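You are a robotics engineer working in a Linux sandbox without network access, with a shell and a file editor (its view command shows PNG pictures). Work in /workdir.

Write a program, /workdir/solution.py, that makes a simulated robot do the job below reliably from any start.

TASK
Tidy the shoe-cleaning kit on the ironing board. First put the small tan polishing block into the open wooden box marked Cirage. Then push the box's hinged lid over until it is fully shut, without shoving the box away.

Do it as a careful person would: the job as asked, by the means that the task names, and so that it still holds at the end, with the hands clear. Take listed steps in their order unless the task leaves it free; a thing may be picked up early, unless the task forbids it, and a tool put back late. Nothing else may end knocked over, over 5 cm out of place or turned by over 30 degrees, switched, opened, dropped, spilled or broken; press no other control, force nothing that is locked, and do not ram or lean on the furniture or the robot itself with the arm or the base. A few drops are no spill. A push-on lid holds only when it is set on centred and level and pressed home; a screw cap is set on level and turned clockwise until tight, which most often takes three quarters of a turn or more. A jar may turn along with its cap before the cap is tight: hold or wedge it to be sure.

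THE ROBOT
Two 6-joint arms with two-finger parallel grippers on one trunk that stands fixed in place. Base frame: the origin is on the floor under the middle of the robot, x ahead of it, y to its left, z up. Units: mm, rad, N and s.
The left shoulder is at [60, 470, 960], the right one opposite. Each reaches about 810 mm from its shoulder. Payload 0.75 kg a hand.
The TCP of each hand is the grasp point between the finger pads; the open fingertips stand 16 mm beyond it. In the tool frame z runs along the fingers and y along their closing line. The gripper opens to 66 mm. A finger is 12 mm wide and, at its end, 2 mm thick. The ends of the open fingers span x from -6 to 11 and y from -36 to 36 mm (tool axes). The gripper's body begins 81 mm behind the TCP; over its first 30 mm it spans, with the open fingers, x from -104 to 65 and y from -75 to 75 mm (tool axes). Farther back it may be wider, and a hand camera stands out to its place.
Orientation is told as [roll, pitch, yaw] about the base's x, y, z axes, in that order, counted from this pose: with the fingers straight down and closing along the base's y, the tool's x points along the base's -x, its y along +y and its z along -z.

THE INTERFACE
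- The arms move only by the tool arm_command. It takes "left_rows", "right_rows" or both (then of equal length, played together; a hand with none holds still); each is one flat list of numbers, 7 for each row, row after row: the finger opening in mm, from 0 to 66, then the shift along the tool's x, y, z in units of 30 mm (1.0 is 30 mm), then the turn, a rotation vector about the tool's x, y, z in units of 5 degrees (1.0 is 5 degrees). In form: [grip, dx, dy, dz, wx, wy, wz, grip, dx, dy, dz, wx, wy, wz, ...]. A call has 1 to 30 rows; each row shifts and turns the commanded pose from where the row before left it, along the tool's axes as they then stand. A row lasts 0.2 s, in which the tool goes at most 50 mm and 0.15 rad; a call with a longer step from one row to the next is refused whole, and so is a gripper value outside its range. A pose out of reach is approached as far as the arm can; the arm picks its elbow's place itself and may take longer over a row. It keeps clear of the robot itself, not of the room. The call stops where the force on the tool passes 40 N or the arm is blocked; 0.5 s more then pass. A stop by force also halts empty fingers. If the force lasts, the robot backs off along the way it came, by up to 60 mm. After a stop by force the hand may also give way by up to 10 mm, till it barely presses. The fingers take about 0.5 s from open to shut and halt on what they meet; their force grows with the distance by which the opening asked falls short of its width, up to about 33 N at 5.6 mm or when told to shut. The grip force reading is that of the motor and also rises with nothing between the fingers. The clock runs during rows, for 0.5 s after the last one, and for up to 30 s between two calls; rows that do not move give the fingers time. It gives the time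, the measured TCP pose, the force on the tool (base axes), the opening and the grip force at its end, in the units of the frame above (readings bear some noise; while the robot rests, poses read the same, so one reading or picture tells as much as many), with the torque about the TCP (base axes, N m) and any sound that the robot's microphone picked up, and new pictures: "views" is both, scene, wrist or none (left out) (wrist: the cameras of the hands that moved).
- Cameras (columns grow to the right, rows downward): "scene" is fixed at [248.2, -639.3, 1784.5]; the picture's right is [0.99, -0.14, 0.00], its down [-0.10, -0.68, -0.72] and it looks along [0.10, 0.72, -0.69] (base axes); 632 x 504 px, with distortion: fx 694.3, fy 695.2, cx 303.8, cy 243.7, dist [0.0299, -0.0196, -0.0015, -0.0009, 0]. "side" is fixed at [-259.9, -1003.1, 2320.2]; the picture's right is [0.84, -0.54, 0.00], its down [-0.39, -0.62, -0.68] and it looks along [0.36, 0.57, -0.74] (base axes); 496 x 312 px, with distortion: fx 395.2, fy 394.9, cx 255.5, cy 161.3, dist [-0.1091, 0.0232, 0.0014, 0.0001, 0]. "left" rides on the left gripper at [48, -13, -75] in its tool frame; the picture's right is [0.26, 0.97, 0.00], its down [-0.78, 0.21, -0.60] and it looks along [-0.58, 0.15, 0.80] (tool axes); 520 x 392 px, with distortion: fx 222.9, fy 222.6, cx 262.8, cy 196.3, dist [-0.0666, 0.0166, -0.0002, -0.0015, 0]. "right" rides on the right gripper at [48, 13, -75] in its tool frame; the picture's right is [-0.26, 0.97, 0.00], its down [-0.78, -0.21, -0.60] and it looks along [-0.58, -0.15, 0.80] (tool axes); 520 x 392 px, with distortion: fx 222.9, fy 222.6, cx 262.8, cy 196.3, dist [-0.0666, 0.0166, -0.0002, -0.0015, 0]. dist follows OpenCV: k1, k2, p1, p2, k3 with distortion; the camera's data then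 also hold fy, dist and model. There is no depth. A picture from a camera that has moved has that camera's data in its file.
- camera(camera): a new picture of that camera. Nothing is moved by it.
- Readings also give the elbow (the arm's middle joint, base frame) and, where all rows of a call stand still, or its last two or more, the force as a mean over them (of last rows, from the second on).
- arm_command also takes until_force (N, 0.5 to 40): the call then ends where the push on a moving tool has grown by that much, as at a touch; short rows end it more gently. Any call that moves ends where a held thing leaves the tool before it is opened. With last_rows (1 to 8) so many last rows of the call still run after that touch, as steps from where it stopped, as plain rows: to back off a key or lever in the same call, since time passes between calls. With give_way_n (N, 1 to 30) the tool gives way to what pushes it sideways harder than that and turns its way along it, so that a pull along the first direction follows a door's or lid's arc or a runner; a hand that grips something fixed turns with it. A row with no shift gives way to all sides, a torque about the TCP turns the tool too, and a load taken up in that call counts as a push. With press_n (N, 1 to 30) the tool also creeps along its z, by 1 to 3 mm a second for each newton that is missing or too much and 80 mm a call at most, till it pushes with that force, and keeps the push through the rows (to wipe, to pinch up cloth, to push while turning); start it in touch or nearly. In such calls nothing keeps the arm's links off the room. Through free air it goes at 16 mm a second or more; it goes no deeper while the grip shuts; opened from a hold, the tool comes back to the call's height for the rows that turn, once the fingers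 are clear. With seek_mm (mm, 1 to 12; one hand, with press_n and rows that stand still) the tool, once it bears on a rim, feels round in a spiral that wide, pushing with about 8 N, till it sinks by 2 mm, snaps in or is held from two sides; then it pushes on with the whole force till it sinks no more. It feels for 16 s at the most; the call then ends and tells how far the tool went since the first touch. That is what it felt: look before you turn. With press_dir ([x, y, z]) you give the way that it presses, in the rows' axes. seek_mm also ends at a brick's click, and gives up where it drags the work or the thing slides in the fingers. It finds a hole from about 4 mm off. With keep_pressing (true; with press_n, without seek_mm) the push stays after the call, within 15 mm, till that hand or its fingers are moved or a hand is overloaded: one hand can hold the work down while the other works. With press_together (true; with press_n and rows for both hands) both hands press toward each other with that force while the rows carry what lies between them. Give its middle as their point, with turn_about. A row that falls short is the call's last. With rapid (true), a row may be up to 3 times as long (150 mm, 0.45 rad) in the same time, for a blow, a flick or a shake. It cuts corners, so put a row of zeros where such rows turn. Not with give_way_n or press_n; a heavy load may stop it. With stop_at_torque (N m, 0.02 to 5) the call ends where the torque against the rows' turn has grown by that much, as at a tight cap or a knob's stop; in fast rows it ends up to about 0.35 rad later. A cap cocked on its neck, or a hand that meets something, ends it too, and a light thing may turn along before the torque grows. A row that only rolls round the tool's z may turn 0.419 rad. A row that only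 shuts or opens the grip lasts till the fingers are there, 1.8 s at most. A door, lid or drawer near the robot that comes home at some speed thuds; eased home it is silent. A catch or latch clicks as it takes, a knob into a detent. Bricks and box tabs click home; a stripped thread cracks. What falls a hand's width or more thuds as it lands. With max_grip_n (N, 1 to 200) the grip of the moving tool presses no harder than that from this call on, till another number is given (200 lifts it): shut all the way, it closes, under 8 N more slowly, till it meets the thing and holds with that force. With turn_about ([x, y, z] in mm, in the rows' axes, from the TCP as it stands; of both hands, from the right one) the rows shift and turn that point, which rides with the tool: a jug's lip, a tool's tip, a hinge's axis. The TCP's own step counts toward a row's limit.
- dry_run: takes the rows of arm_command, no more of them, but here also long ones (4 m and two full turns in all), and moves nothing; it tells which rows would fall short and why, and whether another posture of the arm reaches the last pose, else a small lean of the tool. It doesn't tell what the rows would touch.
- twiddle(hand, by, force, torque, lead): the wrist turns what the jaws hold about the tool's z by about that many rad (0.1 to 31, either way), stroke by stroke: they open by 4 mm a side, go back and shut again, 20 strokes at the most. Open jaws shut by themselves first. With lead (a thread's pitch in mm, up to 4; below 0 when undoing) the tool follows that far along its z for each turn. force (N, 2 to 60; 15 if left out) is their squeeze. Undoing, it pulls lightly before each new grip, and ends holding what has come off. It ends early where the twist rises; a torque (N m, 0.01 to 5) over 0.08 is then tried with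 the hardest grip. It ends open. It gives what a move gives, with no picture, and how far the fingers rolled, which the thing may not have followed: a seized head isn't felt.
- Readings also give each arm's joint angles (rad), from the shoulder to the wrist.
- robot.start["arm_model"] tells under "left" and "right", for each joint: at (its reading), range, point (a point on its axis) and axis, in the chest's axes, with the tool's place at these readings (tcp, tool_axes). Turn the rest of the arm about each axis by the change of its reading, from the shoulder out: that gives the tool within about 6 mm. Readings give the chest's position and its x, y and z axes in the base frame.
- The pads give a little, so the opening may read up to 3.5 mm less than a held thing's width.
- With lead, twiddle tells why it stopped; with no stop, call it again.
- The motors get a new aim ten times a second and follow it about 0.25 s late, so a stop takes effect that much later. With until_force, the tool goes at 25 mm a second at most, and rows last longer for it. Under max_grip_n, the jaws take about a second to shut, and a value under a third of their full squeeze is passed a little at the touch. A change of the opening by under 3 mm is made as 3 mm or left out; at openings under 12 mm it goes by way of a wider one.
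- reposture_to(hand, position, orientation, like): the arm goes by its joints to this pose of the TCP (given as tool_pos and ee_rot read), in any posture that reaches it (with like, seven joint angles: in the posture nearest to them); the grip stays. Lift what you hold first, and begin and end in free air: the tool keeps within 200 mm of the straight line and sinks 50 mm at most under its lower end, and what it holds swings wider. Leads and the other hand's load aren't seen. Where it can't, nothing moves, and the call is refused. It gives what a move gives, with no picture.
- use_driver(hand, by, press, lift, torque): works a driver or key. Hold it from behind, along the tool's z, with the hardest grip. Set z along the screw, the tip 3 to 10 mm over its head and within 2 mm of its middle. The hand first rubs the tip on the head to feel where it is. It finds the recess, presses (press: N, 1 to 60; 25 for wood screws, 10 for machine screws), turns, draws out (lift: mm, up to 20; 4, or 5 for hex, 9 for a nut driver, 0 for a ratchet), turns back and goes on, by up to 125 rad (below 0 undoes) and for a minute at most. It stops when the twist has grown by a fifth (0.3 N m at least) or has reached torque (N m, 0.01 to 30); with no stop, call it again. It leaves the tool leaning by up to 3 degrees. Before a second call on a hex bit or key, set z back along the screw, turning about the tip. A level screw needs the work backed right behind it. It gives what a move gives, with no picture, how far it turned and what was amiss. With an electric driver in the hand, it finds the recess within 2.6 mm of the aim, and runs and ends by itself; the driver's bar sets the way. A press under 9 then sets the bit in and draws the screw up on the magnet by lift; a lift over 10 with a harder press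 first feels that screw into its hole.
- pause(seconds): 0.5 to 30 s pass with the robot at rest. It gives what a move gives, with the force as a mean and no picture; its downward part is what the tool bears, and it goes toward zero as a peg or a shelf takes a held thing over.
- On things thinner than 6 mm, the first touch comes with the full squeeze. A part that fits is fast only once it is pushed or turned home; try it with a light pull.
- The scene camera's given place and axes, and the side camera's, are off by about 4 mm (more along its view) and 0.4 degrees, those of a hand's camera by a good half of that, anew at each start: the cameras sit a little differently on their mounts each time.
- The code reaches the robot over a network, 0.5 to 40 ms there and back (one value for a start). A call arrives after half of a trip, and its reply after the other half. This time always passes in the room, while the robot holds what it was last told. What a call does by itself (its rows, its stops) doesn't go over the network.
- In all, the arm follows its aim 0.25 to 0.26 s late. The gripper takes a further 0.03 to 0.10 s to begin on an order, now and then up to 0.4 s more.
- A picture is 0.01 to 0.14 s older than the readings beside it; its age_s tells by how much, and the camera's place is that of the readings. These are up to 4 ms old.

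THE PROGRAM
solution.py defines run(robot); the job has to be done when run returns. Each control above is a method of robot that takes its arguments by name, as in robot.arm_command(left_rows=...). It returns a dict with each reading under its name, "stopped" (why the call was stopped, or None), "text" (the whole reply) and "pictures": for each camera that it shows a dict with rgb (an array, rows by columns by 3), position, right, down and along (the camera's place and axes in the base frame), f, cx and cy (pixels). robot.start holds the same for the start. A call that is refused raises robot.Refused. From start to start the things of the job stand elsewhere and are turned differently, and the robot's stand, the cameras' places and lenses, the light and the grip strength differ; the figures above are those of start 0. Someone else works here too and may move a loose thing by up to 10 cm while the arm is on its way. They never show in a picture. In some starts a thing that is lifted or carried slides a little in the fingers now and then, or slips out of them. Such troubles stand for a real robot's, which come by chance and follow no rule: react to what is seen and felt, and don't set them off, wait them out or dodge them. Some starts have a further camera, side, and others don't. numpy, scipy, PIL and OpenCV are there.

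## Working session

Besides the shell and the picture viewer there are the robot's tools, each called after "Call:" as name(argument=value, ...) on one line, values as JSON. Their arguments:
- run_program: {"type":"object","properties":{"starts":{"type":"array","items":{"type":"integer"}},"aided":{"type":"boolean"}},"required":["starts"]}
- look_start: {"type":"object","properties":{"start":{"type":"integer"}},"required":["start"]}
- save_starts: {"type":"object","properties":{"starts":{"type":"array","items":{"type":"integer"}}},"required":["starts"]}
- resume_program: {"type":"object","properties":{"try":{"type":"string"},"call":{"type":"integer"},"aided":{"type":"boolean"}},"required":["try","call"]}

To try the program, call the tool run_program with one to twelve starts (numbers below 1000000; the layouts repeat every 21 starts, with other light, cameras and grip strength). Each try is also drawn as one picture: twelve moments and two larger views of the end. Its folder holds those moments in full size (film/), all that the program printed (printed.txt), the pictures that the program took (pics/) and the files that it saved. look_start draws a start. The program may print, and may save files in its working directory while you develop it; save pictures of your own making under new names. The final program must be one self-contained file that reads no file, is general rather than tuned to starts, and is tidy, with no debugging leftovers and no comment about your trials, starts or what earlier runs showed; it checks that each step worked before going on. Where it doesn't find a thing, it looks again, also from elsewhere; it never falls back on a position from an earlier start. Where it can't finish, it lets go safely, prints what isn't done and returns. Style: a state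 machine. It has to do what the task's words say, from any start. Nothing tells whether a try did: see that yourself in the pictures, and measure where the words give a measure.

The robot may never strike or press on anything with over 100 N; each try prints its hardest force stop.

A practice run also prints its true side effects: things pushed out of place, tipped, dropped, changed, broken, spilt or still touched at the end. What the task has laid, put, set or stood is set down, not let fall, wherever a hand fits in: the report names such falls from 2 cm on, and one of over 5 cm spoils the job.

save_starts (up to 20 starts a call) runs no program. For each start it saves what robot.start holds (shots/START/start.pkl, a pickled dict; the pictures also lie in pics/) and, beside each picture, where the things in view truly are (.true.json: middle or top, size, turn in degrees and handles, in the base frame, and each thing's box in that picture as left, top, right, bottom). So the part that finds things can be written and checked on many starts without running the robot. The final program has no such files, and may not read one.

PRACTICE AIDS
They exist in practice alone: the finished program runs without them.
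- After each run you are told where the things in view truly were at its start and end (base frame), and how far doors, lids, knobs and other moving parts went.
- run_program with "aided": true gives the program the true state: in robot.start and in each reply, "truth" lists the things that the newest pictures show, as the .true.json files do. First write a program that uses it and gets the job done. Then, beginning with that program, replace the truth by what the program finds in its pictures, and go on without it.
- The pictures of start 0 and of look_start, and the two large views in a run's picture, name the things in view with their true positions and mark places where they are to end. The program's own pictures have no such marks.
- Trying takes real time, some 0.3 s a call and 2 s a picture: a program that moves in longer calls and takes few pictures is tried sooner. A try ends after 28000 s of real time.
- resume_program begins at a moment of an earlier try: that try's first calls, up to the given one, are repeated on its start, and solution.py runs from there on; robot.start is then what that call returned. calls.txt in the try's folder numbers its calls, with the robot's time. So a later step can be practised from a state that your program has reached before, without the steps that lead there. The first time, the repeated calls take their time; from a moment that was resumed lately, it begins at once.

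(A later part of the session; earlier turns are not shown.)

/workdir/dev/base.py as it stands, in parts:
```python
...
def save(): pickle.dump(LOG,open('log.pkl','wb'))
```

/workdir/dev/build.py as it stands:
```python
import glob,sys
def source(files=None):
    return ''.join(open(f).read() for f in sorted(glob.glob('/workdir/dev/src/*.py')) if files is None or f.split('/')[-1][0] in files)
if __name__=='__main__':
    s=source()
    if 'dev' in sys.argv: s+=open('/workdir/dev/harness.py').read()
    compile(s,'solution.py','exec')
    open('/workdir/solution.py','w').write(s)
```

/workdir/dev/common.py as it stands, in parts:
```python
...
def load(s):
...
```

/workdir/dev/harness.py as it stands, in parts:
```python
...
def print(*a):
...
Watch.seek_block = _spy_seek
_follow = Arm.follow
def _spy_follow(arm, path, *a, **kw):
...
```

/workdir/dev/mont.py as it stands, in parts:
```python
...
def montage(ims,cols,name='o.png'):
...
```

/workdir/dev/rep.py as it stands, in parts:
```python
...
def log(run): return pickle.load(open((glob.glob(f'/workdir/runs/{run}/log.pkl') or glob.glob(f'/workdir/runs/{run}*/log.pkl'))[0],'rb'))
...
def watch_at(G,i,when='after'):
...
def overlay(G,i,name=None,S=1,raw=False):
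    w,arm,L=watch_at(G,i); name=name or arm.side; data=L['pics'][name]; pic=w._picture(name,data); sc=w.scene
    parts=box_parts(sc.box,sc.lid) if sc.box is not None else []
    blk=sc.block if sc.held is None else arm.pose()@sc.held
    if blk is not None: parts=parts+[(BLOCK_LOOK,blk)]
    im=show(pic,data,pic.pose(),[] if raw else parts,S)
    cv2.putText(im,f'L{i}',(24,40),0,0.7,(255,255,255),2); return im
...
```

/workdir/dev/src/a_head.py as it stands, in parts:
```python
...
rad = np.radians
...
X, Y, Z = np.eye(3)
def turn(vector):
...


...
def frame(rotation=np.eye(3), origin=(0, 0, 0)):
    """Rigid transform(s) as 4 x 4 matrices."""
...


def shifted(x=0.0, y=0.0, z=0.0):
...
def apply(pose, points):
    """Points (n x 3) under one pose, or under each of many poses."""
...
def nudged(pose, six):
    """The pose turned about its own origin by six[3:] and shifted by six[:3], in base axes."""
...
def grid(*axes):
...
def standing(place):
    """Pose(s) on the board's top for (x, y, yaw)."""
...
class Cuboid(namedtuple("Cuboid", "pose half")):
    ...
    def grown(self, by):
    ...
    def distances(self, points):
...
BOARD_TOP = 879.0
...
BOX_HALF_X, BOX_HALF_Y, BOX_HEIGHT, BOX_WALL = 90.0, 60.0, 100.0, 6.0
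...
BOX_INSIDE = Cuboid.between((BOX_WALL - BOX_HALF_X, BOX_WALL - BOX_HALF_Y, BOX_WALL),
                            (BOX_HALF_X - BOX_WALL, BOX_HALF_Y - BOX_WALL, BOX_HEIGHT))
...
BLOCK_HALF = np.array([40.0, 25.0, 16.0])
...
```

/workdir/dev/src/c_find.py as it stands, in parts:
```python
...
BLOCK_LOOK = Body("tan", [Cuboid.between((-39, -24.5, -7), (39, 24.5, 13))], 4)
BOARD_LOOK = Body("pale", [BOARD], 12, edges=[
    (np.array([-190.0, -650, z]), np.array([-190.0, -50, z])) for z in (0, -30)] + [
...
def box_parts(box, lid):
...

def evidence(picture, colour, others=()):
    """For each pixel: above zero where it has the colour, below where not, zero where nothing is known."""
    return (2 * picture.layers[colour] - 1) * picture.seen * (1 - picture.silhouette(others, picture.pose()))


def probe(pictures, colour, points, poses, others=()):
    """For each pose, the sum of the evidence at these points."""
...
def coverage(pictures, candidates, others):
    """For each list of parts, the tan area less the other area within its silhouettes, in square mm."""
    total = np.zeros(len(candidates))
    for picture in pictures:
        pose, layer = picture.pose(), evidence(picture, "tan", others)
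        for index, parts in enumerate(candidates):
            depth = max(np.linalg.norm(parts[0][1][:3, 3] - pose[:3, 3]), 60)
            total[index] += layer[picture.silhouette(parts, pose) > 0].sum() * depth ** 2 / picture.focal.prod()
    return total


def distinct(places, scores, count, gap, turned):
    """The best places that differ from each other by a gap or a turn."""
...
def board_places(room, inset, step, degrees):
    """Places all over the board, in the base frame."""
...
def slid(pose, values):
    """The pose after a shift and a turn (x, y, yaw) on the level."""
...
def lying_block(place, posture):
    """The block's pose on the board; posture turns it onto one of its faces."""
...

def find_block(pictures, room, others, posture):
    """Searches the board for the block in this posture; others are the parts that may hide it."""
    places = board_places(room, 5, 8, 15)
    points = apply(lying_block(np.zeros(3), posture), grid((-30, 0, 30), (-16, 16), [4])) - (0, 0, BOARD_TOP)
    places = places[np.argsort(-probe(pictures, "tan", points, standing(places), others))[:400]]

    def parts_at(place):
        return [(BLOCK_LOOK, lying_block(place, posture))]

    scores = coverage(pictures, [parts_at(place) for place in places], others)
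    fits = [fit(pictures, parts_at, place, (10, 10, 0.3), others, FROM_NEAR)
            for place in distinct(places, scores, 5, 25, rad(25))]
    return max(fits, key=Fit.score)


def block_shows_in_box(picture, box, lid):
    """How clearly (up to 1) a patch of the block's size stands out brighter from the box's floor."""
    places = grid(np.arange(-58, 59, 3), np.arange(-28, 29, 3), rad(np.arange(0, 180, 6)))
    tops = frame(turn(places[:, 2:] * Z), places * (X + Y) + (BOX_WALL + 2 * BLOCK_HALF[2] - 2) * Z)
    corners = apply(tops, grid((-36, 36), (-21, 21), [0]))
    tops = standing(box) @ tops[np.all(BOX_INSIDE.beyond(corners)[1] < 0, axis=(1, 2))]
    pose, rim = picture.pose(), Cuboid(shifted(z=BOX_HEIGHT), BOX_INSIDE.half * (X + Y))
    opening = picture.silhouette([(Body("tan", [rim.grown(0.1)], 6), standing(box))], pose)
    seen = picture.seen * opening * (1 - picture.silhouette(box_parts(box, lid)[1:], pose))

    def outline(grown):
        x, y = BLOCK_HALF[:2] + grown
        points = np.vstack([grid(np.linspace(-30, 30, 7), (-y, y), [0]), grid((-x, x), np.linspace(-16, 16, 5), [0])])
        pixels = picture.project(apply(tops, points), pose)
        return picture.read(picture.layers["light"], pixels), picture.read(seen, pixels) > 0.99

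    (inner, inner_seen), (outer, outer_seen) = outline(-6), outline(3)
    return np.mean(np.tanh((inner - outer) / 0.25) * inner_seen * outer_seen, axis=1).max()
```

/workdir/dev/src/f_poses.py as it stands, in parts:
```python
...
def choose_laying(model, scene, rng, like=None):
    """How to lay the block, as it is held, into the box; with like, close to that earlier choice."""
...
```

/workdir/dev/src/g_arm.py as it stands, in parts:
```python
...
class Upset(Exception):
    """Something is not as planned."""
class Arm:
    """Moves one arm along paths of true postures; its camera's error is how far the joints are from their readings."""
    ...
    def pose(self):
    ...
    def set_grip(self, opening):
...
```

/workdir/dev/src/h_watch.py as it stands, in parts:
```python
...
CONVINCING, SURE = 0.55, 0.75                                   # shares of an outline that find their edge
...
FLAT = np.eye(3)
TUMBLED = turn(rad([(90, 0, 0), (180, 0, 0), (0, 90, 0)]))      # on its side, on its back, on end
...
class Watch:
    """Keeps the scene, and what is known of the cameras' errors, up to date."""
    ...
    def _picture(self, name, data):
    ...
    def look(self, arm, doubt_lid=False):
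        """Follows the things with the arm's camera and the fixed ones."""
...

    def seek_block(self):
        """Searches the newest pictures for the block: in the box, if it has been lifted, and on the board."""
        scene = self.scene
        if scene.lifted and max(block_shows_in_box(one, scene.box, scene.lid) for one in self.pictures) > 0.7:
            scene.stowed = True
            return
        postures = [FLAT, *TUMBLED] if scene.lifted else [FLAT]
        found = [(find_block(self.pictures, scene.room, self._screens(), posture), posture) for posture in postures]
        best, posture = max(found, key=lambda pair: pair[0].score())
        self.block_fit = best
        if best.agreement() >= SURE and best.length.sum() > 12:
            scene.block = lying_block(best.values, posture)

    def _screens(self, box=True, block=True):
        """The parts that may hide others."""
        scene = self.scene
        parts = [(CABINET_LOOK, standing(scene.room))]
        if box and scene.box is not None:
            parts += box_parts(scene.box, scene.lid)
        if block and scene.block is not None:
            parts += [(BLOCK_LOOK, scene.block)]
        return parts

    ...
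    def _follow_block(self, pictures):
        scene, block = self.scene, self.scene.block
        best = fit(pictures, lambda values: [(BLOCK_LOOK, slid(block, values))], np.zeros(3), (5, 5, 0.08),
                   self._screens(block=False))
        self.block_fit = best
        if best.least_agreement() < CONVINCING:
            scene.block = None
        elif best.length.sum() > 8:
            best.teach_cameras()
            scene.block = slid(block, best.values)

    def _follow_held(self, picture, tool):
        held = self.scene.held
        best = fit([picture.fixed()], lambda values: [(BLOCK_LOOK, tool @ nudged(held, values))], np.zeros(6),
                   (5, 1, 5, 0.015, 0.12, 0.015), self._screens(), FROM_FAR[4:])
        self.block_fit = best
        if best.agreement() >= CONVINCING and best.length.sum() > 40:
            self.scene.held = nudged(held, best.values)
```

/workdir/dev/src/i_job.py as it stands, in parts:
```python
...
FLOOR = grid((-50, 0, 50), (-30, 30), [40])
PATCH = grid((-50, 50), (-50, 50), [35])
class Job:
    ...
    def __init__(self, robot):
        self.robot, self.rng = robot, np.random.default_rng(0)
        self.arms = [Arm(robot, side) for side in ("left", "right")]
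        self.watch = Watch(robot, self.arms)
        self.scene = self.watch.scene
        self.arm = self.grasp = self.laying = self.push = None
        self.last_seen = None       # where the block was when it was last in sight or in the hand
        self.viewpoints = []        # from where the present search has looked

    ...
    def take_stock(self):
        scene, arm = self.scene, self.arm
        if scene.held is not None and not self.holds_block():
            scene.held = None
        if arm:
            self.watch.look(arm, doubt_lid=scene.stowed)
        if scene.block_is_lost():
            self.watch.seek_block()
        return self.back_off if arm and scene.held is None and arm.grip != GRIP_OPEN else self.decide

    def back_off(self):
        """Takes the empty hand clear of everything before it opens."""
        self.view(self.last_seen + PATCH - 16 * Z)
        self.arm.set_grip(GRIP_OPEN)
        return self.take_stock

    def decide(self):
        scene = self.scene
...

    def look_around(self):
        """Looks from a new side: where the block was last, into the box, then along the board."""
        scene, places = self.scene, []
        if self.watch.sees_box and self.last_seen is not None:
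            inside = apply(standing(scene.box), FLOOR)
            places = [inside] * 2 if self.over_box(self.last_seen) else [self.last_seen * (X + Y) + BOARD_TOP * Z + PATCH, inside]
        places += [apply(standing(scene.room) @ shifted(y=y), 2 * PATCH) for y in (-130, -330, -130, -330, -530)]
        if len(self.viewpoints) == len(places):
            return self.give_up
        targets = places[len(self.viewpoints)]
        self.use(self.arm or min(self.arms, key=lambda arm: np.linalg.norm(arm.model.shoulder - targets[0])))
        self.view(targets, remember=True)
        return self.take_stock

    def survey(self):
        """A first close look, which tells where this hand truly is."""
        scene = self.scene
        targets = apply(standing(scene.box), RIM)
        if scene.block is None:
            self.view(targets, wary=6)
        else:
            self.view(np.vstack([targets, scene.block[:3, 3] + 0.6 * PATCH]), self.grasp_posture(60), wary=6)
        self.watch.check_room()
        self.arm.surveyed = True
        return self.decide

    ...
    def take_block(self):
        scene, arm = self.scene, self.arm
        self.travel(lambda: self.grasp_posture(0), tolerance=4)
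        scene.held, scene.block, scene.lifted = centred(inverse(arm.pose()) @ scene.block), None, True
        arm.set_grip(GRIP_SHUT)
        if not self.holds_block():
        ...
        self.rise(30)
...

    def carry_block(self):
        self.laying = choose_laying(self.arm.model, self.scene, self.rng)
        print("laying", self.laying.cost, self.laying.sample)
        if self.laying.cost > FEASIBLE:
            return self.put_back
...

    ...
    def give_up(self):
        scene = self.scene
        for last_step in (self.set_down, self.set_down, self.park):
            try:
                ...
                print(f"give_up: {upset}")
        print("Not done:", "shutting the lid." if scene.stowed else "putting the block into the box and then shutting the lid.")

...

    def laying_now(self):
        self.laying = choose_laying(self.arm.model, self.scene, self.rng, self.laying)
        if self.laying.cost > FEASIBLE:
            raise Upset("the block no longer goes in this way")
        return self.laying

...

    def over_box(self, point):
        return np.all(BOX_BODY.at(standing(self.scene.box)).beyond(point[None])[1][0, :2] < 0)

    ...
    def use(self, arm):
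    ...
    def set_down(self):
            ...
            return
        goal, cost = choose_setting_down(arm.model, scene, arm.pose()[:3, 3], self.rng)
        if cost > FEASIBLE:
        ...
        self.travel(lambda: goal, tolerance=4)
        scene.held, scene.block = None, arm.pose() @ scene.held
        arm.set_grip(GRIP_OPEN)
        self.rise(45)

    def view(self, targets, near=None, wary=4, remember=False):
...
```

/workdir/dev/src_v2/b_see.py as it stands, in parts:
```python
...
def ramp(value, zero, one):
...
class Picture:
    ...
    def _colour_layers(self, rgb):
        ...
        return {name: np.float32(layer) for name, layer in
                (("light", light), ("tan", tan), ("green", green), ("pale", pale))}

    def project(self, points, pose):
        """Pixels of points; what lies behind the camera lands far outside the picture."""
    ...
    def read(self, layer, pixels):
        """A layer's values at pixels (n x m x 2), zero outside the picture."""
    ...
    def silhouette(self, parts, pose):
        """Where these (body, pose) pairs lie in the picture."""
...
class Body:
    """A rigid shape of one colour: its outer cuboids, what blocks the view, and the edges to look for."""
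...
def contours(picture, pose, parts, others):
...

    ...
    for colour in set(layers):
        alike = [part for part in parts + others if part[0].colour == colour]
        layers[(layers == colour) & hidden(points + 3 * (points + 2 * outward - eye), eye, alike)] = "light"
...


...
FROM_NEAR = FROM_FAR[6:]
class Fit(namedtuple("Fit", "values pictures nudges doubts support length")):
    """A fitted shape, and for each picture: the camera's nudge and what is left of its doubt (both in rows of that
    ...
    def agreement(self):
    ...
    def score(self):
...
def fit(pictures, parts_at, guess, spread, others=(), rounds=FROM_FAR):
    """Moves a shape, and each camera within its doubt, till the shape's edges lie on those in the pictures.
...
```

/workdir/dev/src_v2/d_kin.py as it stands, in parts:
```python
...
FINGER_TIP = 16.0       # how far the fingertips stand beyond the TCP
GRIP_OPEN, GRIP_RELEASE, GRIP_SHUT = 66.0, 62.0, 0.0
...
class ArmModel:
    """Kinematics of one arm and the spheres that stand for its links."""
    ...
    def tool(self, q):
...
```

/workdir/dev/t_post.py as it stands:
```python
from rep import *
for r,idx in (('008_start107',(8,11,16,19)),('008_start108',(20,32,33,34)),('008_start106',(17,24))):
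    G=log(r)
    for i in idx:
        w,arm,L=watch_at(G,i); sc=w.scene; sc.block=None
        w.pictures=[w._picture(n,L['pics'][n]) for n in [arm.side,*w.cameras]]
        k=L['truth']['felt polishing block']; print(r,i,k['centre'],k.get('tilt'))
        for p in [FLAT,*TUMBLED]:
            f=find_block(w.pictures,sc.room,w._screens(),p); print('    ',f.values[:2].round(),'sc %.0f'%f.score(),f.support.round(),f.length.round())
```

```bash
cd /workdir/dev; cat > t_felt.py <<'E'
from rep import *
G=log('008_start108'); ims=[]
for i,n in ((32,'right'),(34,'right'),(34,'scene'),(34,'side')):
    w,arm,L=watch_at(G,i); sc=w.scene; d=L['pics'][n]; p=w._picture(n,d)
    k=L['truth']['felt polishing block']; K=standing([*k['centre'][:2],rad(k['yaw'])])
    c=p.project(apply(K,[[0,0,32.]]),p.pose())[0]; R=int(90*p.focal[0]/np.linalg.norm(p.pose()[:3,3]-K[:3,3]))
    raw=overlay(G,i,n,raw=True)
    crop=lambda im:cv2.resize(cv2.getRectSubPix(np.ascontiguousarray(im),(2*R,2*R),tuple(map(float,c))),(300,300),interpolation=cv2.INTER_NEAREST)
    g=lambda a:np.dstack([np.uint8(np.clip(a,0,1)*255)]*3)
    ims+=[crop(raw),crop(g(p.layers['tan'])),crop(g(p.layers['light']/1.5+1))]
montage([np.vstack(ims[3*j:3*j+3]) for j in range(4)],4)
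E
OMP_NUM_THREADS=1 python t_felt.py
```

```text
(no output)
```

View /workdir/dev/o.png

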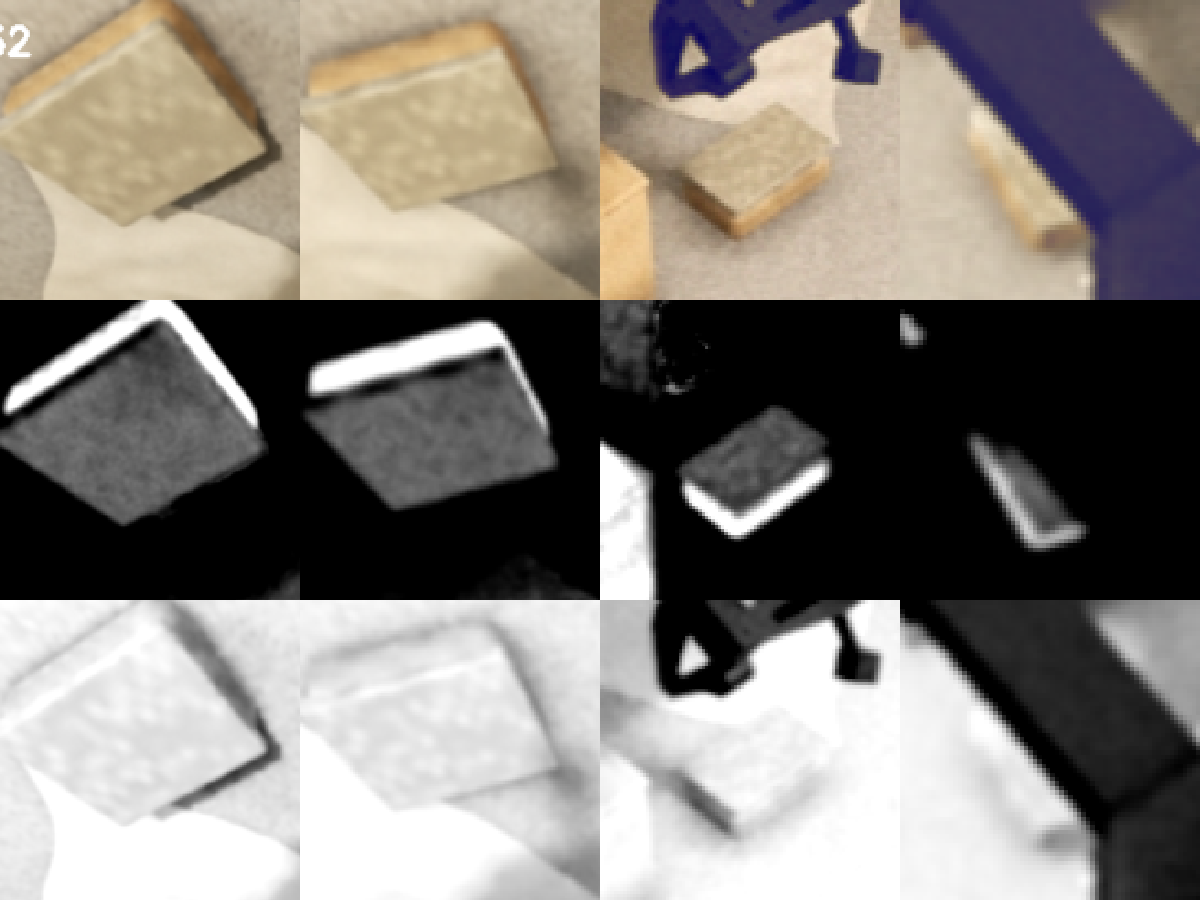

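```bash
cd /workdir/dev; rm -rf src_v3; cp -r src src_v3; cat > ed.py <<'E'
def sub(f,a,b,n=1):
    p='/workdir/dev/src/'+f if '/' not in f else f
    s=open(p).read(); assert s.count(a)>=1,(f,a[:60]); assert n==0 or s.count(a)==n,(f,a[:60],s.count(a)); open(p,'w').write(s.replace(a,b))
def between(f,a,b,new):
    p='/workdir/dev/src/'+f if '/' not in f else f
    s=open(p).read(); i=s.index(a); j=s.index(b,i) if b else len(s); open(p,'w').write(s[:i]+new+s[j:])
E
cat > e4.py <<'E'
from ed import *
sub('b_see.py','''(("light", light), ("tan", tan), ("green", green), ("pale", pale))}''','''(("light", light), ("tan", tan), ("beige", ramp(tan, 0.05, 0.3)), ("green", green), ("pale", pale))}''')
sub('b_see.py','''if part[0].colour == colour]''','''if part[0].colour in (colour, "tan" if colour == "beige" else colour)]''')
sub('c_find.py','''BOARD_LOOK = Body(''','''FELT_UP_LOOK = Body("beige", [Cuboid.between((-39, -24.5, -16), (39, 24.5, 13))], 4)
BOARD_LOOK = Body(''')
sub('c_find.py','''def evidence(picture''','''def block_parts(pose):
    return [(FELT_UP_LOOK if pose[2, 2] < -0.5 else BLOCK_LOOK, pose)]


def evidence(picture''')
sub('c_find.py','''"""For each list of parts, the tan area less the other area within its silhouettes, in square mm."""''','''"""For each list of parts, the area of their colour less the other area within their silhouettes, in square mm."""''')
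sub('c_find.py','''evidence(picture, "tan", others)''','''evidence(picture, candidates[0][0][0].colour, others)''')
between('c_find.py','def find_block(',None,'''def find_block(pictures, room, others, posture):
    """Searches the board for the block in this posture; others are the parts that may hide it."""
    def parts_at(place):
        return block_parts(lying_block(place, posture))

    (look, lying), = parts_at(np.zeros(3))
    points = apply(lying, grid((-30, 0, 30), (-16, 16), [4])) - (0, 0, BOARD_TOP)
    places = board_places(room, 5, 8, 15)
    places = places[np.argsort(-probe(pictures, look.colour, points, standing(places), others))[:400]]
    scores = coverage(pictures, [parts_at(place) for place in places], others)
    fits = [fit(pictures, parts_at, place, (10, 10, 0.3), others, FROM_NEAR)
            for place in distinct(places, scores, 5, 25, rad(25))]
    return max(fits, key=Fit.score)


def flat_blocks(reach_x, reach_y, level):
    """Poses, in the box's frame, of the block lying flat at this level."""
    places = grid(np.arange(-reach_x, reach_x + 1, 3), np.arange(-reach_y, reach_y + 1, 3), rad(np.arange(0, 180, 6)))
    return frame(turn(places[:, 2:] * Z), places * (X + Y) + (level + BLOCK_HALF[2]) * Z)


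def top_clarity(picture, blocks, seen):
    """For each pose of the block, how clearly (up to 1) its top stands out as tan, or against tan as brighter."""
    def outline(grown):
        x, y, z = BLOCK_HALF + (grown, grown, -2)
        points = np.vstack([grid(np.linspace(-30, 30, 7), (-y, y), [z]), grid((-x, x), np.linspace(-16, 16, 5), [z])])
        pixels = picture.project(apply(blocks, points), picture.pose())
        return [picture.read(layer, pixels) for layer in (picture.layers["light"], picture.layers["tan"], seen)]

    (light, tan, clear), (outer_light, outer_tan, outer_clear) = outline(-6), outline(3)
    steps = np.maximum(np.tanh((light - outer_light) / 0.25), np.where(outer_tan < 0.5, tan - outer_tan, -1))
    return np.mean(steps * (np.minimum(clear, outer_clear) > 0.99), axis=1)


def block_shows_in_box(picture, box, lid):
    """How clearly (up to 1) the block shows on the box's floor."""
    blocks = flat_blocks(58, 28, BOX_WALL)
    blocks = blocks[np.all(BOX_INSIDE.beyond(apply(blocks, grid((-36, 36), (-21, 21), [0])))[1] < 0, axis=(1, 2))]
    pose, rim = picture.pose(), Cuboid(shifted(z=BOX_HEIGHT), BOX_INSIDE.half * (X + Y))
    opening = picture.silhouette([(Body("tan", [rim.grown(0.1)], 6), standing(box))], pose)
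    seen = picture.seen * opening * (1 - picture.silhouette(box_parts(box, lid)[1:], pose))
    return top_clarity(picture, standing(box) @ blocks, seen).max()


def find_block_on_rim(pictures, box):
    """The pose of the block if two pictures show it lying on the box's rim, else None."""
    blocks = flat_blocks(93, 63, BOX_HEIGHT)
    x, y = blocks[:, :2, 3].T
    blocks = standing(box) @ blocks[(y < 35) & ((np.abs(x) > 50) | (y < -25))]
    clarity = np.sort([top_clarity(picture, blocks, picture.seen) for picture in pictures], axis=0)[-2:].mean(axis=0)
    return blocks[clarity.argmax()] if clarity.max() > 0.65 else None
''')
between('h_watch.py','    def seek_block(','    def _screens','''    def seek_block(self):
        """Searches the newest pictures for the block on the board; once lifted, it may have tumbled or be on the rim."""
        scene, found = self.scene, []
        for posture in [FLAT, *TUMBLED] if scene.lifted else [FLAT]:
            best = find_block(self.pictures, scene.room, self._screens(), posture)
            flat = posture is FLAT
            if best.agreement() >= SURE and (best.length.sum() > 12 if flat else best.length[0] > 30):
                found.append((best.score() * (1.2 if flat else 1), lying_block(best.values, posture)))
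                self.block_fit = best
        if found:
            scene.block = max(found, key=lambda pair: pair[0])[1]
        elif scene.lifted and self.sees_box:
            scene.block = find_block_on_rim(self.pictures, scene.box)

    def check_inside(self):
        """Notes whether the hand camera shows the block in the box."""
        self.scene.stowed = block_shows_in_box(self.pictures[0], self.scene.box, self.scene.lid) > 0.7

''')
sub('h_watch.py','parts += [(BLOCK_LOOK, scene.block)]','parts += block_parts(scene.block)')
sub('h_watch.py','[(BLOCK_LOOK, slid(block, values))]','block_parts(slid(block, values))')
sub('h_watch.py','[(BLOCK_LOOK, tool @ nudged(held, values))]','block_parts(tool @ nudged(held, values))')

sub('i_job.py','''        self.viewpoints = []        # from''','''        self.taken_from = None      # where it lay when it was gripped
        self.viewpoints = []        # from''')
between('i_job.py','    def look_around(','    def survey(','''    def look_around(self):
        """Looks from a new side: where the block was last, into the box, then along the board."""
        scene, places, inside = self.scene, [], None
        if self.watch.sees_box and self.last_seen is not None:
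            inside = apply(standing(scene.box), FLOOR) if scene.lifted else None
            around = self.last_seen * (X + Y) + BOARD_TOP * Z + PATCH
            places = [inside, inside, around] if self.over_box(self.last_seen) else [around, inside, around]
        places += [apply(standing(scene.room) @ shifted(y=y), 2 * PATCH) for y in (-130, -330, -130, -330, -530)]
        places = [place for place in places if place is not None]
        if len(self.viewpoints) >= len(places):
            return self.give_up
        targets = places[len(self.viewpoints)]
        self.use(self.arm or min(self.arms, key=lambda arm: np.linalg.norm(arm.model.shoulder - targets[0])))
        self.view(targets, remember=True)
        if targets is inside:
            self.watch.check_inside()
        return self.take_stock

''')
sub('i_job.py','''        scene.held, scene.block, scene.lifted = centred''','''        self.taken_from = self.last_seen = scene.block[:3, 3]
        scene.held, scene.block, scene.lifted = centred''')
sub('i_job.py','''        self.laying = choose_laying(self.arm.model, self.scene, self.rng)
        print("laying", self.laying.cost, self.laying.sample)
''','''        if self.block_is_sliding_out():
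            return self.put_back
        self.laying = choose_laying(self.arm.model, self.scene, self.rng)
        print("laying", self.laying.cost, self.laying.sample)
''')
sub('i_job.py','''        self.arm.set_grip(GRIP_OPEN)
        return self.take_stock

    def put_back''','''        self.arm.set_grip(GRIP_OPEN)
        return self.look_around

    def put_back''')
sub('i_job.py','''    def laying_now(self):
''','''    def laying_now(self):
        if self.block_is_sliding_out():
            raise Upset("the block is sliding out of the fingers")
''')
sub('i_job.py','''    def over_box(self''','''    def block_is_sliding_out(self):
        """Whether only the last centimetre of the fingers still holds it, while it is not yet over the box."""
        beyond = Cuboid(self.scene.held, BLOCK_HALF).distances((FINGER_TIP - 10) * Z[None])[0]
        return beyond > 0 and not self.over_box(self.last_seen)

    def over_box(self''')
sub('i_job.py','''arm.pose()[:3, 3], self.rng)''','''self.taken_from, self.rng)''')
sub('i_job.py','''        scene.held, scene.block = None, arm.pose() @ scene.held
''','''        scene.held = None
''')
between('i_job.py','        for last_step in','        print("Not done','''        for last_step in (self.set_down, self.park):
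            for _ in range(3):
                try:
                    last_step()
                    break
                except (Upset, self.robot.Refused) as upset:
                    print(f"give_up: {upset}")
''')
sub('/workdir/dev/harness.py','''_follow = Arm.follow''','''_inside = Watch.check_inside
def _spy_inside(w):
    _inside(w); print('     go inside %.2f' % block_shows_in_box(w.pictures[0], w.scene.box, w.scene.lid))
Watch.check_inside = _spy_inside
_follow = Arm.follow''')
sub('/workdir/dev/rep.py','parts=parts+[(BLOCK_LOOK,blk)]','parts=parts+block_parts(blk)')
E
python e4.py && OMP_NUM_THREADS=1 python t_post.py | grep -A4 'start108 3\|107 8'; OMP_NUM_THREADS=1 python t_in4.py | cut -c1-900; python - <<'E'
import pickle
r=pickle.load(open('/workdir/dev/in4.pkl','rb')); print(sorted(round(float(x[4]),2) for x in r if x[2] and x[3]>0.85))
E
```

```text
008_start107 8 [249.0, -212.0, 895.0] 0
     [ 250. -215.] sc 61 [50. 11.  6.] [53. 12.  7.]
     [ 243. -206.] sc 16 [17. 11.  6.] [30. 14.  8.]
     [ 250. -215.] sc 60 [49. 11.  6.] [54. 13.  7.]
     [ 234. -210.] sc 14 [15.  8.  5.] [25. 11.  5.]
--
008_start108 32 [324.0, -273.0, 895.0] 180
     [ 243. -723.] sc -1 [2. 0. 0.] [4. 0. 0.]
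     [ 226. -749.] sc 0 [1. 0. 0.] [2. 0. 0.]
     [ 320. -272.] sc 99 [71. 27.  9.] [76. 28. 11.]
     [ 208. -740.] sc -1 [2. 0. 0.] [4. 0. 0.]
008_start108 33 [324.0, -273.0, 895.0] 180
     [ 418. -159.] sc 5 [5. 0. 0.] [5. 0. 0.]
     [ 464. -149.] sc 0 [0. 0. 0.] [0. 0. 0.]
     [ 320. -271.] sc 102 [71. 33.  4.] [75. 34.  4.]
     [ 456. -173.] sc 0 [0. 0. 0.] [0. 0. 0.]
008_start108 34 [324.0, -273.0, 895.0] 180
     [ 216. -653.] sc 0 [0. 0. 0.] [0. 0. 0.]
     [ 472. -157.] sc 0 [0. 0. 0.] [0. 0. 0.]
     [ 321. -271.] sc 102 [71. 33.  4.] [75. 34.  4.]
     [ 216. -693.] sc 0 [0. 0. 0.] [0. 0. 0.]
inside 0
108 L17 v0.7 s0.77 d256 | 106 L1 v0.6 s0.65 d442 | 105 L1 v0.7 s0.55 d479 | 13 L2 v0.7 s0.52 d348 | 108 L22 v0.4 s0.51 d320 | 0 L1 v0.7 s0.49 d532 | 108 L18 v0.6 s0.47 d322 | 108 L21 v0.6 s0.46 d352 | 13 L1 v0.6 s0.44 d536 | 0 L2 v0.7 s0.42 d434 | 105 L2 v0.7 s0.41 d436 | 102 L1 v0.6 s0.40 d451 | 20 L1 v0.4 s0.38 d396 | 108 L19 v0.6 s0.35 d436 | 108 L20 v0.7 s0.33 d438 | 107 L1 v0.5 s0.33 d497 | 103 L2 v0.4 s0.32 d300 | 107 L11 v0.5 s0.31 d411 | 2 L1 v0.5 s0.31 d507 | 3 L1 v0.4 s0.30 d383 | 19 L1 v0.4 s0.28 d397 | 108 L24 v0.3 s0.28 d237 | 14 L1 v0.3 s0.27 d457 | 107 L17 v0.2 s0.27 d355 | 108 L1 v0.2 s0.27 d398 | 103 L1 v0.4 s0.27 d414 | 103 L6 v0.4 s0.23 d333 | 108 L6 v0.3 s0.23 d310 | 9 L3 v0.2 s0.23 d400 | 14 L2 v0.4 s0.23 d393 | 109 L1 v0.2 s0.21 d397 | 19 L2 v0.2 s0.21 d297 | 19 L6 v0.4 s0.21 d346 | 3 L2 v0.3 s0.17 d327 | 13 L3 v0.2 s0.15 d261 | 101 L1 v0.2 s0.08 d390
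inside 1
103 L24 v0.2 s0.13 d250 | 3 L23 v0.2 s0.18 d245 | 104 L26 v0.3 s0.19 d359 | 115 L26 v0.3 s0.23 d264 | 3 L21 v0.3 s0.29 d293 | 19 L23 v0.3 s0.29 d272 | 103 L23 v0.2 s0.32 d294 | 101 L22 v0.3 s0.33 d233 | 105 L30 v0.4 s0.36 d375 | 105 L34 v0.3 s0.37 d248 | 107 L36 v0.3 s0.41 d200 | 103 L22 v0.2 s0.44 d278 | 14 L22 v0.4 s0.45 d298 | 101 L24 v0.4 s0.49 d295 | 110 L33 v0.2 s0.50 d232 | 14 L16 v0.4 s0.51 d189 | 3 L19 v0.6 s0.52 d234 | 14 L19 v0.4 s0.55 d206 | 110 L37 v0.3 s0.57 d230 | 105 L31 v0.6 s0.58 d401 | 0 L23 v0.6 s0.58 d312 | 105 L32 v0.6 s0.59 d354 | 14 L23 v0.8 s0.61 d252 | 14 L20 v0.6 s0.61 d237 | 115 L27 v0.8 s0.64 d245 | 110 L34 v0.7 s0.66 d256 | 104 L25 v0.8 s0.66 d346 | 110 L32 v0.7 s0.69 d195 | 110 L31 v0.7 s0.69 d194 | 2 L23 v0.6 s0.69 d369 | 106 L17 v0.6 s0.70 d219 | 107 L35 v0.7 s0.70 d180 | 107 L34 v0.7 s0.71 d180 | 106 L16 v0.6 s0.72 d218 | 2 L19 v0.7 s0.73 d184 | 102 L21 
[0.73, 0.79, 0.8, 0.8, 0.84, 0.86, 0.86, 0.87, 0.87, 0.89, 0.91, 0.91, 0.93, 0.94, 0.96, 0.97, 0.97, 0.97, 0.97, 0.98, 0.98, 0.98, 0.98, 0.99, 0.99, 0.99, 0.99, 0.99, 0.99, 0.99, 0.99, 0.99, 0.99, 0.99, 0.99, 1.0, 1.0, 1.0, 1.0, 1.0, 1.0, 1.0, 1.0, 1.0, 1.0, 1.0, 1.0, 1.0, 1.0, 1.0, 1.0, 1.0]
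```

```bash
cd /workdir/dev; python build.py dev; cat > t_stop.py <<'E'
from rep import *
for r in sys.argv[1:]:
    G=log(r); print(r)
    for j,(kw,d) in enumerate(G['moves']):
        if d['stopped'] and 'force' in d['stopped']:
            side=[k for k in kw if k.endswith('_rows')][0][:-5]; p=np.array(d[side+'_tool_pos']); sh=ArmModel(G['start'],side).shoulder
            prev=G['moves'][j-1][1]
            print('  t%.0f'%d['t'],d['stopped'][:22],'of',len(kw[side+'_rows'])//7,'pos',p,'reach %.0f'%np.linalg.norm(p-sh),'F',d[side+'_force'],'prevF',prev[side+'_force'],'q',np.round(d[side+'_joint angles'],2).tolist(),d.get('heard'))
E
OMP_NUM_THREADS=1 python t_stop.py 008_start105 008_start115 007_start10; grep -n -B2 -A3 'stopped' ../runs/008_start115/dev.txt | cut -c1-200 | grep -v STATE | sed 's/box\[[^]]*\]//; s/eB \[[^]]*\]//' | head -30; grep -n -i -A12 'stop' ../runs/008_start115/calls.txt | head -5 | cut -c1-300
```

```text
008_start105
  t73 stopped in row 7 (righ of 8 pos [ 512.   -34.4 1014.2] reach 630 F [0.1, 0.0, 1.6] prevF [-8.8, -9.3, -3.1] q [0.79, 0.78, 0.0, 0.56, -0.07, 1.38, 1.97] None
  t104 stopped in row 4 (righ of 4 pos [508.7 -32.4 991.7] reach 627 F [-21.8, -21.6, -10.1] prevF [8.9, 8.4, -2.2] q [0.78, 0.8, 0.0, 0.6, -0.04, 1.36, 1.97] None
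008_start115
  t42 stopped in row 4 (left of 8 pos [432.9 -13.2 941.6] reach 611 F [-22.3, 28.6, -8.0] prevF [-21.9, 29.7, -8.1] q [0.93, 0.89, 0.0, 0.56, -0.06, 1.48, 0.19] None
  t48 stopped in row 3 (left of 9 pos [433.9 -12.5 945.9] reach 611 F [-9.0, 12.5, -1.4] prevF [-22.3, 28.6, -8.0] q [0.93, 0.88, 0.0, 0.57, -0.07, 1.47, 0.15] None
  t54 stopped in row 3 (left of 8 pos [434.9  -9.7 950.1] reach 609 F [-16.0, 21.7, -6.2] prevF [-9.0, 12.5, -1.4] q [0.93, 0.86, 0.0, 0.61, -0.08, 1.45, 0.12] None
  t62 stopped in row 3 (left of 8 pos [433.1  -6.2 961.1] reach 605 F [-4.7, 4.6, 1.8] prevF [-16.0, 21.7, -6.2] q [0.94, 0.82, 0.0, 0.64, -0.11, 1.44, 0.09] None
007_start10
  t40 stopped in row 4 (left of 8 pos [435.6 -11.6 940.4] reach 611 F [-16.1, 19.2, -5.7] prevF [-16.4, 21.6, -7.7] q [0.93, 0.82, 0.0, 0.71, -0.08, 1.35, 0.13] None
24-laying 7.918046187826114 [-3.5 -1.   0.1  0.2  0.   1.   6.7 -2.8  0.7  0.2]
25-     go 97 mm, 1 calls, short 83.5
26:carry_block: the arm stopped: stopped in row 4 (left hand): the force on the tool passed its limit at 40 N (the readings are from after the stop); the commanded pose is now the measured one
28-   L6 c25 t42  lid 101 blk[51:61]  tl 100 eK [ 0.2 -2.9 -1. ] tilt 3/2 held [-0.5 -2.4  9.2] w 49.2 d 0.6 F 37
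--
31-laying 7.980669823854779 [-3.4 -1.1  0.1  0.2  0.   1.   8.5 -2.3  0.7  0.2]
32-     go 101 mm, 1 calls, short 93.7
33:carry_block: the arm stopped: stopped in row 3 (left hand): the force on the tool passed its limit at 40 N (the readings are from after the stop); the commanded pose is now the measured one
35-   L7 c29 t48  lid 101 blk[54:64]  tl 100 eK [ 0.7 -2.6  1.5] tilt 4/3 held [-0.5 -1.8  9.7] w 49.2 d 0.7 F 15
--
38-laying 7.906172246819265 [-2.3 -1.3  0.1  0.2  0.   1.   3.3 -3.   0.7  0.3]
39-     go 100 mm, 1 calls, short 94.5
40:carry_block: the arm stopped: stopped in row 3 (left hand): the force on the tool passed its limit at 40 N (the readings are from after the stop); the commanded pose is now the measured one
42-   L8 c33 t54  lid 101 blk[52:62]  tl 100 eK [ 1.1 -1.4 -1. ] tilt 5/4 held [-1.1 -2.1  8.9] w 49.2 d 0.7 F 28
--
45-laying 8.04117169132386 [-3.  -1.1  0.1  0.2  0.   1.   7.  -3.3  0.7  0.2]
46-     go 110 mm, 1 calls, short 95.4
47:carry_block: the arm stopped: stopped in row 3 (left hand): the force on the tool passed its limit at 40 N (the readings are from after the stop); the commanded pose is now the measured one
49-   L9 c37 t62  lid 101 blk[50:60]  tl 100 eK [ 2.6 -0.2 -0.7] tilt 7/6 held [-1.2 -2.5  9.1] w 49.2 d 0.9 F 7
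```

```bash
cd /workdir/dev; cat src/d_kin.py | sed -n 1,126p; sed -n 1,75p src/e_plan.py
```

```text
# ---------------------------------------------------------------------------- the arm's model

FINGER_TIP = 16.0       # how far the fingertips stand beyond the TCP
GRIP_OPEN, GRIP_RELEASE, GRIP_SHUT = 66.0, 62.0, 0.0
FINGER_SPHERES = 30     # so many of the hand's spheres make up its fingers
BLOCK_SPHERES = np.array([(x, y, z, 7) for x in np.linspace(-33, 33, 5) for y in (-18, 0, 18) for z in (-9, 9)
                          if abs(x) > 30 or y], float)


def hand_spheres(opening, camera_y):
    """Spheres (x, y, z, radius) that fill the gripper, in the tool frame; the fingers' come first."""
    finger = [(1, 1, 13, 3)] + [(x * side + 1, y, z, r) for side in (-1, 1) for x, y, z, r in (
        (3.5, 1, 13.5, 2.5), (5, 3, 5, 4), (7, 6, -5, 5), (9, 9, -17, 7), (12, 13, -31, 10),
        (14, 15, -46, 11), (9, 16, -62, 11))]
    spheres = [(x, side * (y + opening / 2), z, r) for x, y, z, r in finger for side in (-1, 1)]
    spheres += [(x, y, -83, 12) for x in (-11, 9) for y in np.linspace(-54, 54, 7)]
    spheres += [(x, y, z, 7) for x in (-15, -2, 11) for y in (-70, 70) for z in (-78, -92)]
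    spheres += [(-2, y, -98, 13) for y in (-50, 50)]
    spheres += [(x, y, -92, 11) for x in (-26, 21) for y in (-30, -10, 10, 30)]
    spheres += [(-18, 0, -110, 23), (2, 0, -112, 21), (-52, 0, -121, 15)]
    spheres += [(x, y, z, 17) for x, z in ((-99, -111), (-78, -120)) for y in (-9, 9)]
    spheres += [(54, camera_y, -80, 12), (38, camera_y, -82, 6)]
    return np.array(spheres, float)


class ArmModel:
    """Kinematics of one arm and the spheres that stand for its links."""

    def __init__(self, start, side):
        model = start["arm_model"][side]
        self.joints = [i for i, axis in enumerate(model["axis"]) if np.any(axis)]
        chest = frame(np.array(start["chest axes"]).T, start["chest position"])
        self.rest = np.array(model["at"])[self.joints]
        self.limits = np.array(model["range"])[self.joints] + (0.13, -0.13)
        self.points = apply(chest, np.array(model["point"])[self.joints])
        self.axes = unit(np.array(model["axis"])[self.joints] @ chest[:3, :3].T)
        self.rest_tool = chest @ frame(Rotation.from_matrix(np.array(model["tool_axes"]).T).as_matrix(), model["tcp"])
        self.crosses = np.array([np.cross(np.eye(3), axis) for axis in self.axes])
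        self.shoulder, elbow, wrist = self.points[[1, 2, 4]]
        self.upper, self.fore = np.linalg.norm(elbow - self.shoulder), np.linalg.norm(wrist - elbow)
        self.hand_length = np.linalg.norm(self.rest_tool[:3, 3] - wrist)
        self.camera = apply(inverse(self.rest_tool), [start["pictures"][side]["position"]])[0]
        self.link_spheres = self._link_spheres()

    def _link_spheres(self):
        """(link, centre at rest, radius) for the upper arm, the forearm and the wrist."""
        shoulder, elbow, wrist = self.points[[1, 2, 4]]
        back, along = unit(elbow - wrist), self.rest_tool[:3, 2]
        outward = unit(-back + along * (back @ along))
        spheres = [(1, shoulder + part * (elbow - shoulder), 45) for part in (0.3, 0.55, 0.8)]
        for side in (-1, 1):
            spheres += [(2, wrist + reach * back + side * wide * self.axes[2], radius) for reach, wide, radius in (
                (110, 8, 20), (140, 8, 17), (170, 8, 17), (200, 8, 17), (230, 16, 22), (265, 32, 26), (300, 32, 30))]
            spheres += [(3, wrist + reach * back + side * 19 * self.axes[4], 23) for reach in (3, 28, 53, 78)]
            spheres += [(4, wrist + reach * along + side * 20 * self.axes[4], 18) for reach in (28, 54)]
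        spheres += [(4, wrist + 50 * along + 18 * outward, 24)]
        return spheres

    def body(self, opening, held=None):
        """(links, centres at rest, radii) of all spheres, the hand's first; held is the block's pose in the hand."""
        hand = hand_spheres(opening, self.camera[1])
        if held is not None:
            hand = np.vstack([hand, np.c_[apply(held, BLOCK_SPHERES[:, :3]), BLOCK_SPHERES[:, 3]]])
        links, centres, radii = zip(*self.link_spheres)
        return (np.r_[np.full(len(hand), 5), links], np.vstack([apply(self.rest_tool, hand[:, :3]), centres]),
                np.r_[hand[:, 3], radii])

    def spheres(self, q, opening):
        """Rows of (x, y, z, radius) for all spheres in one posture."""
        links, centres, radii = self.body(opening)
        return np.c_[apply(self.links(q)[0, links], centres[:, None])[:, 0], radii]

    def links(self, q):
        """How each link has moved from its rest pose: n x 6 x 4 x 4 for n postures."""
        change = (np.atleast_2d(q) - self.rest)[..., None, None]
        turns = np.eye(3) + np.sin(change) * self.crosses + (1 - np.cos(change)) * (self.crosses @ self.crosses)
        moves = frame(turns, self.points - (turns @ self.points[..., None])[..., 0])
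        for joint in range(1, 6):
            moves[:, joint] = moves[:, joint - 1] @ moves[:, joint]
        return moves

    def tool(self, q):
        poses = self.links(q)[:, 5] @ self.rest_tool
        return poses if np.ndim(q) == 2 else poses[0]

    def hinges(self, links):
        """Each joint's axis and a point on it."""
        turns = links[..., :3, :3]
        return (turns @ self.axes[..., None])[..., 0], (turns @ self.points[..., None])[..., 0] + links[..., :3, 3]

    def solve(self, poses):
        """Postures (elbow up, wrist bent as at rest) for tool poses, and how far each is out of range."""
        def angle_about(axis, start, end):
            dot = lambda a, b: np.sum(a * b, axis=-1)
            return np.arctan2(dot(axis, np.cross(start, end)), dot(start, end) - dot(axis, start) * dot(axis, end))

        def align(joint, at_rest, wanted):
            moved = self.links(q)[:, joint, :3, :3]
            q[:, joint] += angle_about(moved @ self.axes[joint], moved @ at_rest, wanted)

        q = np.tile(self.rest, (len(poses), 1))
        wrist = poses[:, :3, 3] - self.hand_length * poses[:, :3, 2] - self.shoulder
        span = np.linalg.norm(wrist, axis=1, keepdims=True)
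        cosine = (span ** 2 + self.upper ** 2 - self.fore ** 2) / (2 * span * self.upper)
        line = wrist / span
        elbow = self.upper * (np.clip(cosine, -1, 1) * line
                              + np.sqrt(np.clip(1 - cosine ** 2, 0, 1)) * unit((0, 0, 1) - line * line[:, 2:]))
        align(0, self.points[4] - self.shoulder, wrist)
        align(1, self.points[2] - self.shoulder, elbow)
        align(2, self.points[4] - self.points[2], wrist - elbow)
        align(3, self.rest_tool[:3, 2], poses[:, :3, 2])
        align(4, self.rest_tool[:3, 2], poses[:, :3, 2])
        align(5, self.rest_tool[:3, 0], poses[:, :3, 0])
        q[:, [3, 5]] = (q[:, [3, 5]] + np.pi) % (2 * np.pi) - np.pi
        low, high = self.bounds()
        return q, np.abs(q - np.clip(q, low, high)).sum(axis=1) + 10 * np.maximum(cosine[:, 0] - 1, 0)

    def bounds(self):
        """Joint ranges that keep the elbow and the wrist bent, away from their singular postures."""
        low, high = self.limits.T.copy()
        low[2] = max(low[2], 0.45)
        low[4] = 0.3
        low[3], high[3] = -2.2, 2.2
        return low, high


# ---------------------------------------------------------------------------- paths

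JOINT_SWEEP = np.array([450.0, 450, 380, 130, 200, 90])     # mm that the hand travels per radian
DOWN = np.diag([-1.0, 1, -1])                               # the tool's axes with the fingers straight down
UNREACHED = 1e4

Obstacle = namedtuple("Obstacle", "cuboid margin")


def travel(q):
    """The length of each step of a path (or of many paths), in mm."""
    return np.linalg.norm(np.diff(q, axis=-2) * JOINT_SWEEP, axis=-1)


def resampled(path, count):
    done = np.r_[0, np.cumsum(travel(path) + 1e-9)]
    return np.array([np.interp(np.linspace(0, done[-1], count), done, joint) for joint in path.T]).T


def pinch(gap):
    """The cost of a gap, given in margins: it grows steeply as the gap closes."""
    return np.exp(1 - np.maximum(gap, 0)) * (1 - np.minimum(gap, 0))


def crowding_of(gaps):
    """The cost of each row of gaps, with a high price on the least one once it is under half a margin."""
    return pinch(gaps).sum(axis=1) + 100 * np.maximum(0.5 - gaps.min(axis=1), 0)


class Space:
    """One arm, with its hand in a given state, among obstacles."""

    def __init__(self, model, obstacles, opening, held=None):
        self.model, self.obstacles = model, obstacles
        self.links, self.rest, self.radii = model.body(opening, held)

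    def centres(self, q):
        moves = self.model.links(q)
        centres = np.empty((len(moves), len(self.rest), 3))
        for link in set(self.links):
            centres[:, self.links == link] = apply(moves[:, link], self.rest[self.links == link])
        return centres

    def gaps(self, centres):
        """Each sphere's gap to each obstacle, in that obstacle's margins."""
        return np.array([(cuboid.distances(centres) - self.radii) / margin for cuboid, margin in self.obstacles])

    def clearance(self, q):
        """For each posture, the least gap in mm."""
        centres = self.centres(q)
        return np.min([cuboid.distances(centres) - self.radii for cuboid, _ in self.obstacles], axis=(0, 2))

    def crowding(self, q):
        gaps = (self.gaps(self.centres(part)) for part in np.array_split(q, 1 + len(q) // 300))
        return np.concatenate([crowding_of(np.moveaxis(gap, 1, 0).reshape(gap.shape[1], -1)) for gap in gaps])

    def rate(self, poses):
        """Postures for tool poses, and their costs: crowding, and nearness to the joints' limits."""
        q, excess = self.model.solve(poses)
        cost = UNREACHED * (1 + excess)
        low, high = self.model.bounds()
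        reached = excess == 0
        if reached.any():
            slack = np.minimum(q - low, high - q)[reached]
            cost[reached] = np.minimum(self.crowding(q[reached]), UNREACHED / 2) + 3 * np.exp(-slack / 0.1).sum(axis=1)
        return q, cost

    def _allowance(self, ends):
        """For each obstacle and sphere, how much of the margin the path's ends themselves already use up."""
        return np.maximum(1 - self.gaps(self.centres(ends)).min(axis=1, keepdims=True), 0)

    def _slacks(self, q, allowance):
        """Each posture's least gap, in margins."""
```

```bash
cd /workdir/dev; cat > t_fr.py <<'E'
from rep import *
import os
D=[]
for p in sorted(glob.glob('/workdir/runs/00[678]_*')):
    G=log(os.path.basename(p)); M={s:ArmModel(G['start'],s) for s in ('left','right')}; last={}
    for kw,d in G['moves']:
        s=[k for k in kw if k.endswith('_rows')][0][:-5]; q=np.array(d[s+'_joint angles'])[M[s].joints]
        if s in last: D.append(np.r_[q,q-last[s],d[s+'_force'],np.linalg.norm(M[s].tool(q)[:2,3]-M[s].shoulder[:2]),bool(d['stopped']),d[s+'_torque']])
        last[s]=q
D=np.array(D); F=np.linalg.norm(D[:,12:15],axis=1); np.save('fr.npy',D)
for a in np.arange(0,2.2,0.15):
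    m=(D[:,2]>=a)&(D[:,2]<a+.15)
    if m.any(): print('%.2f n%3d reach %.0f  F p50 %.0f p90 %.0f max %.0f stops %d'%(a,m.sum(),D[m,15].mean(),*np.percentile(F[m],[50,90,100]),D[m,16].sum()), [ '%.0f'%np.median(F[k]) if k.any() else '-' for k in [m&(D[:,7]*u>.01)&(D[:,8]*v>.01) for u in (-1,1) for v in (-1,1)]])
E
OMP_NUM_THREADS=1 python t_fr.py
```

```text
0.45 n 35 reach 638  F p50 15 p90 37 max 40 stops 3 ['8', '16', '29', '18']
0.60 n151 reach 616  F p50 22 p90 35 max 39 stops 4 ['12', '31', '27', '13']
0.75 n 85 reach 575  F p50 15 p90 31 max 37 stops 0 ['9', '30', '26', '8']
0.90 n117 reach 544  F p50 16 p90 27 max 33 stops 0 ['9', '24', '21', '8']
1.05 n 54 reach 507  F p50 17 p90 25 max 28 stops 0 ['9', '24', '21', '7']
1.20 n 51 reach 499  F p50 14 p90 22 max 24 stops 0 ['8', '22', '20', '7']
1.35 n 74 reach 480  F p50 16 p90 20 max 22 stops 0 ['8', '18', '17', '6']
1.50 n 79 reach 419  F p50 10 p90 19 max 21 stops 2 ['9', '18', '16', '7']
1.65 n 59 reach 366  F p50 9 p90 18 max 20 stops 2 ['9', '17', '15', '7']
1.80 n 47 reach 356  F p50 9 p90 14 max 17 stops 0 ['10', '14', '14', '7']
1.95 n 16 reach 314  F p50 13 p90 16 max 17 stops 0 ['-', '16', '14', '6']
2.10 n  8 reach 328  F p50 13 p90 15 max 18 stops 0 ['-', '14', '12', '-']
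```

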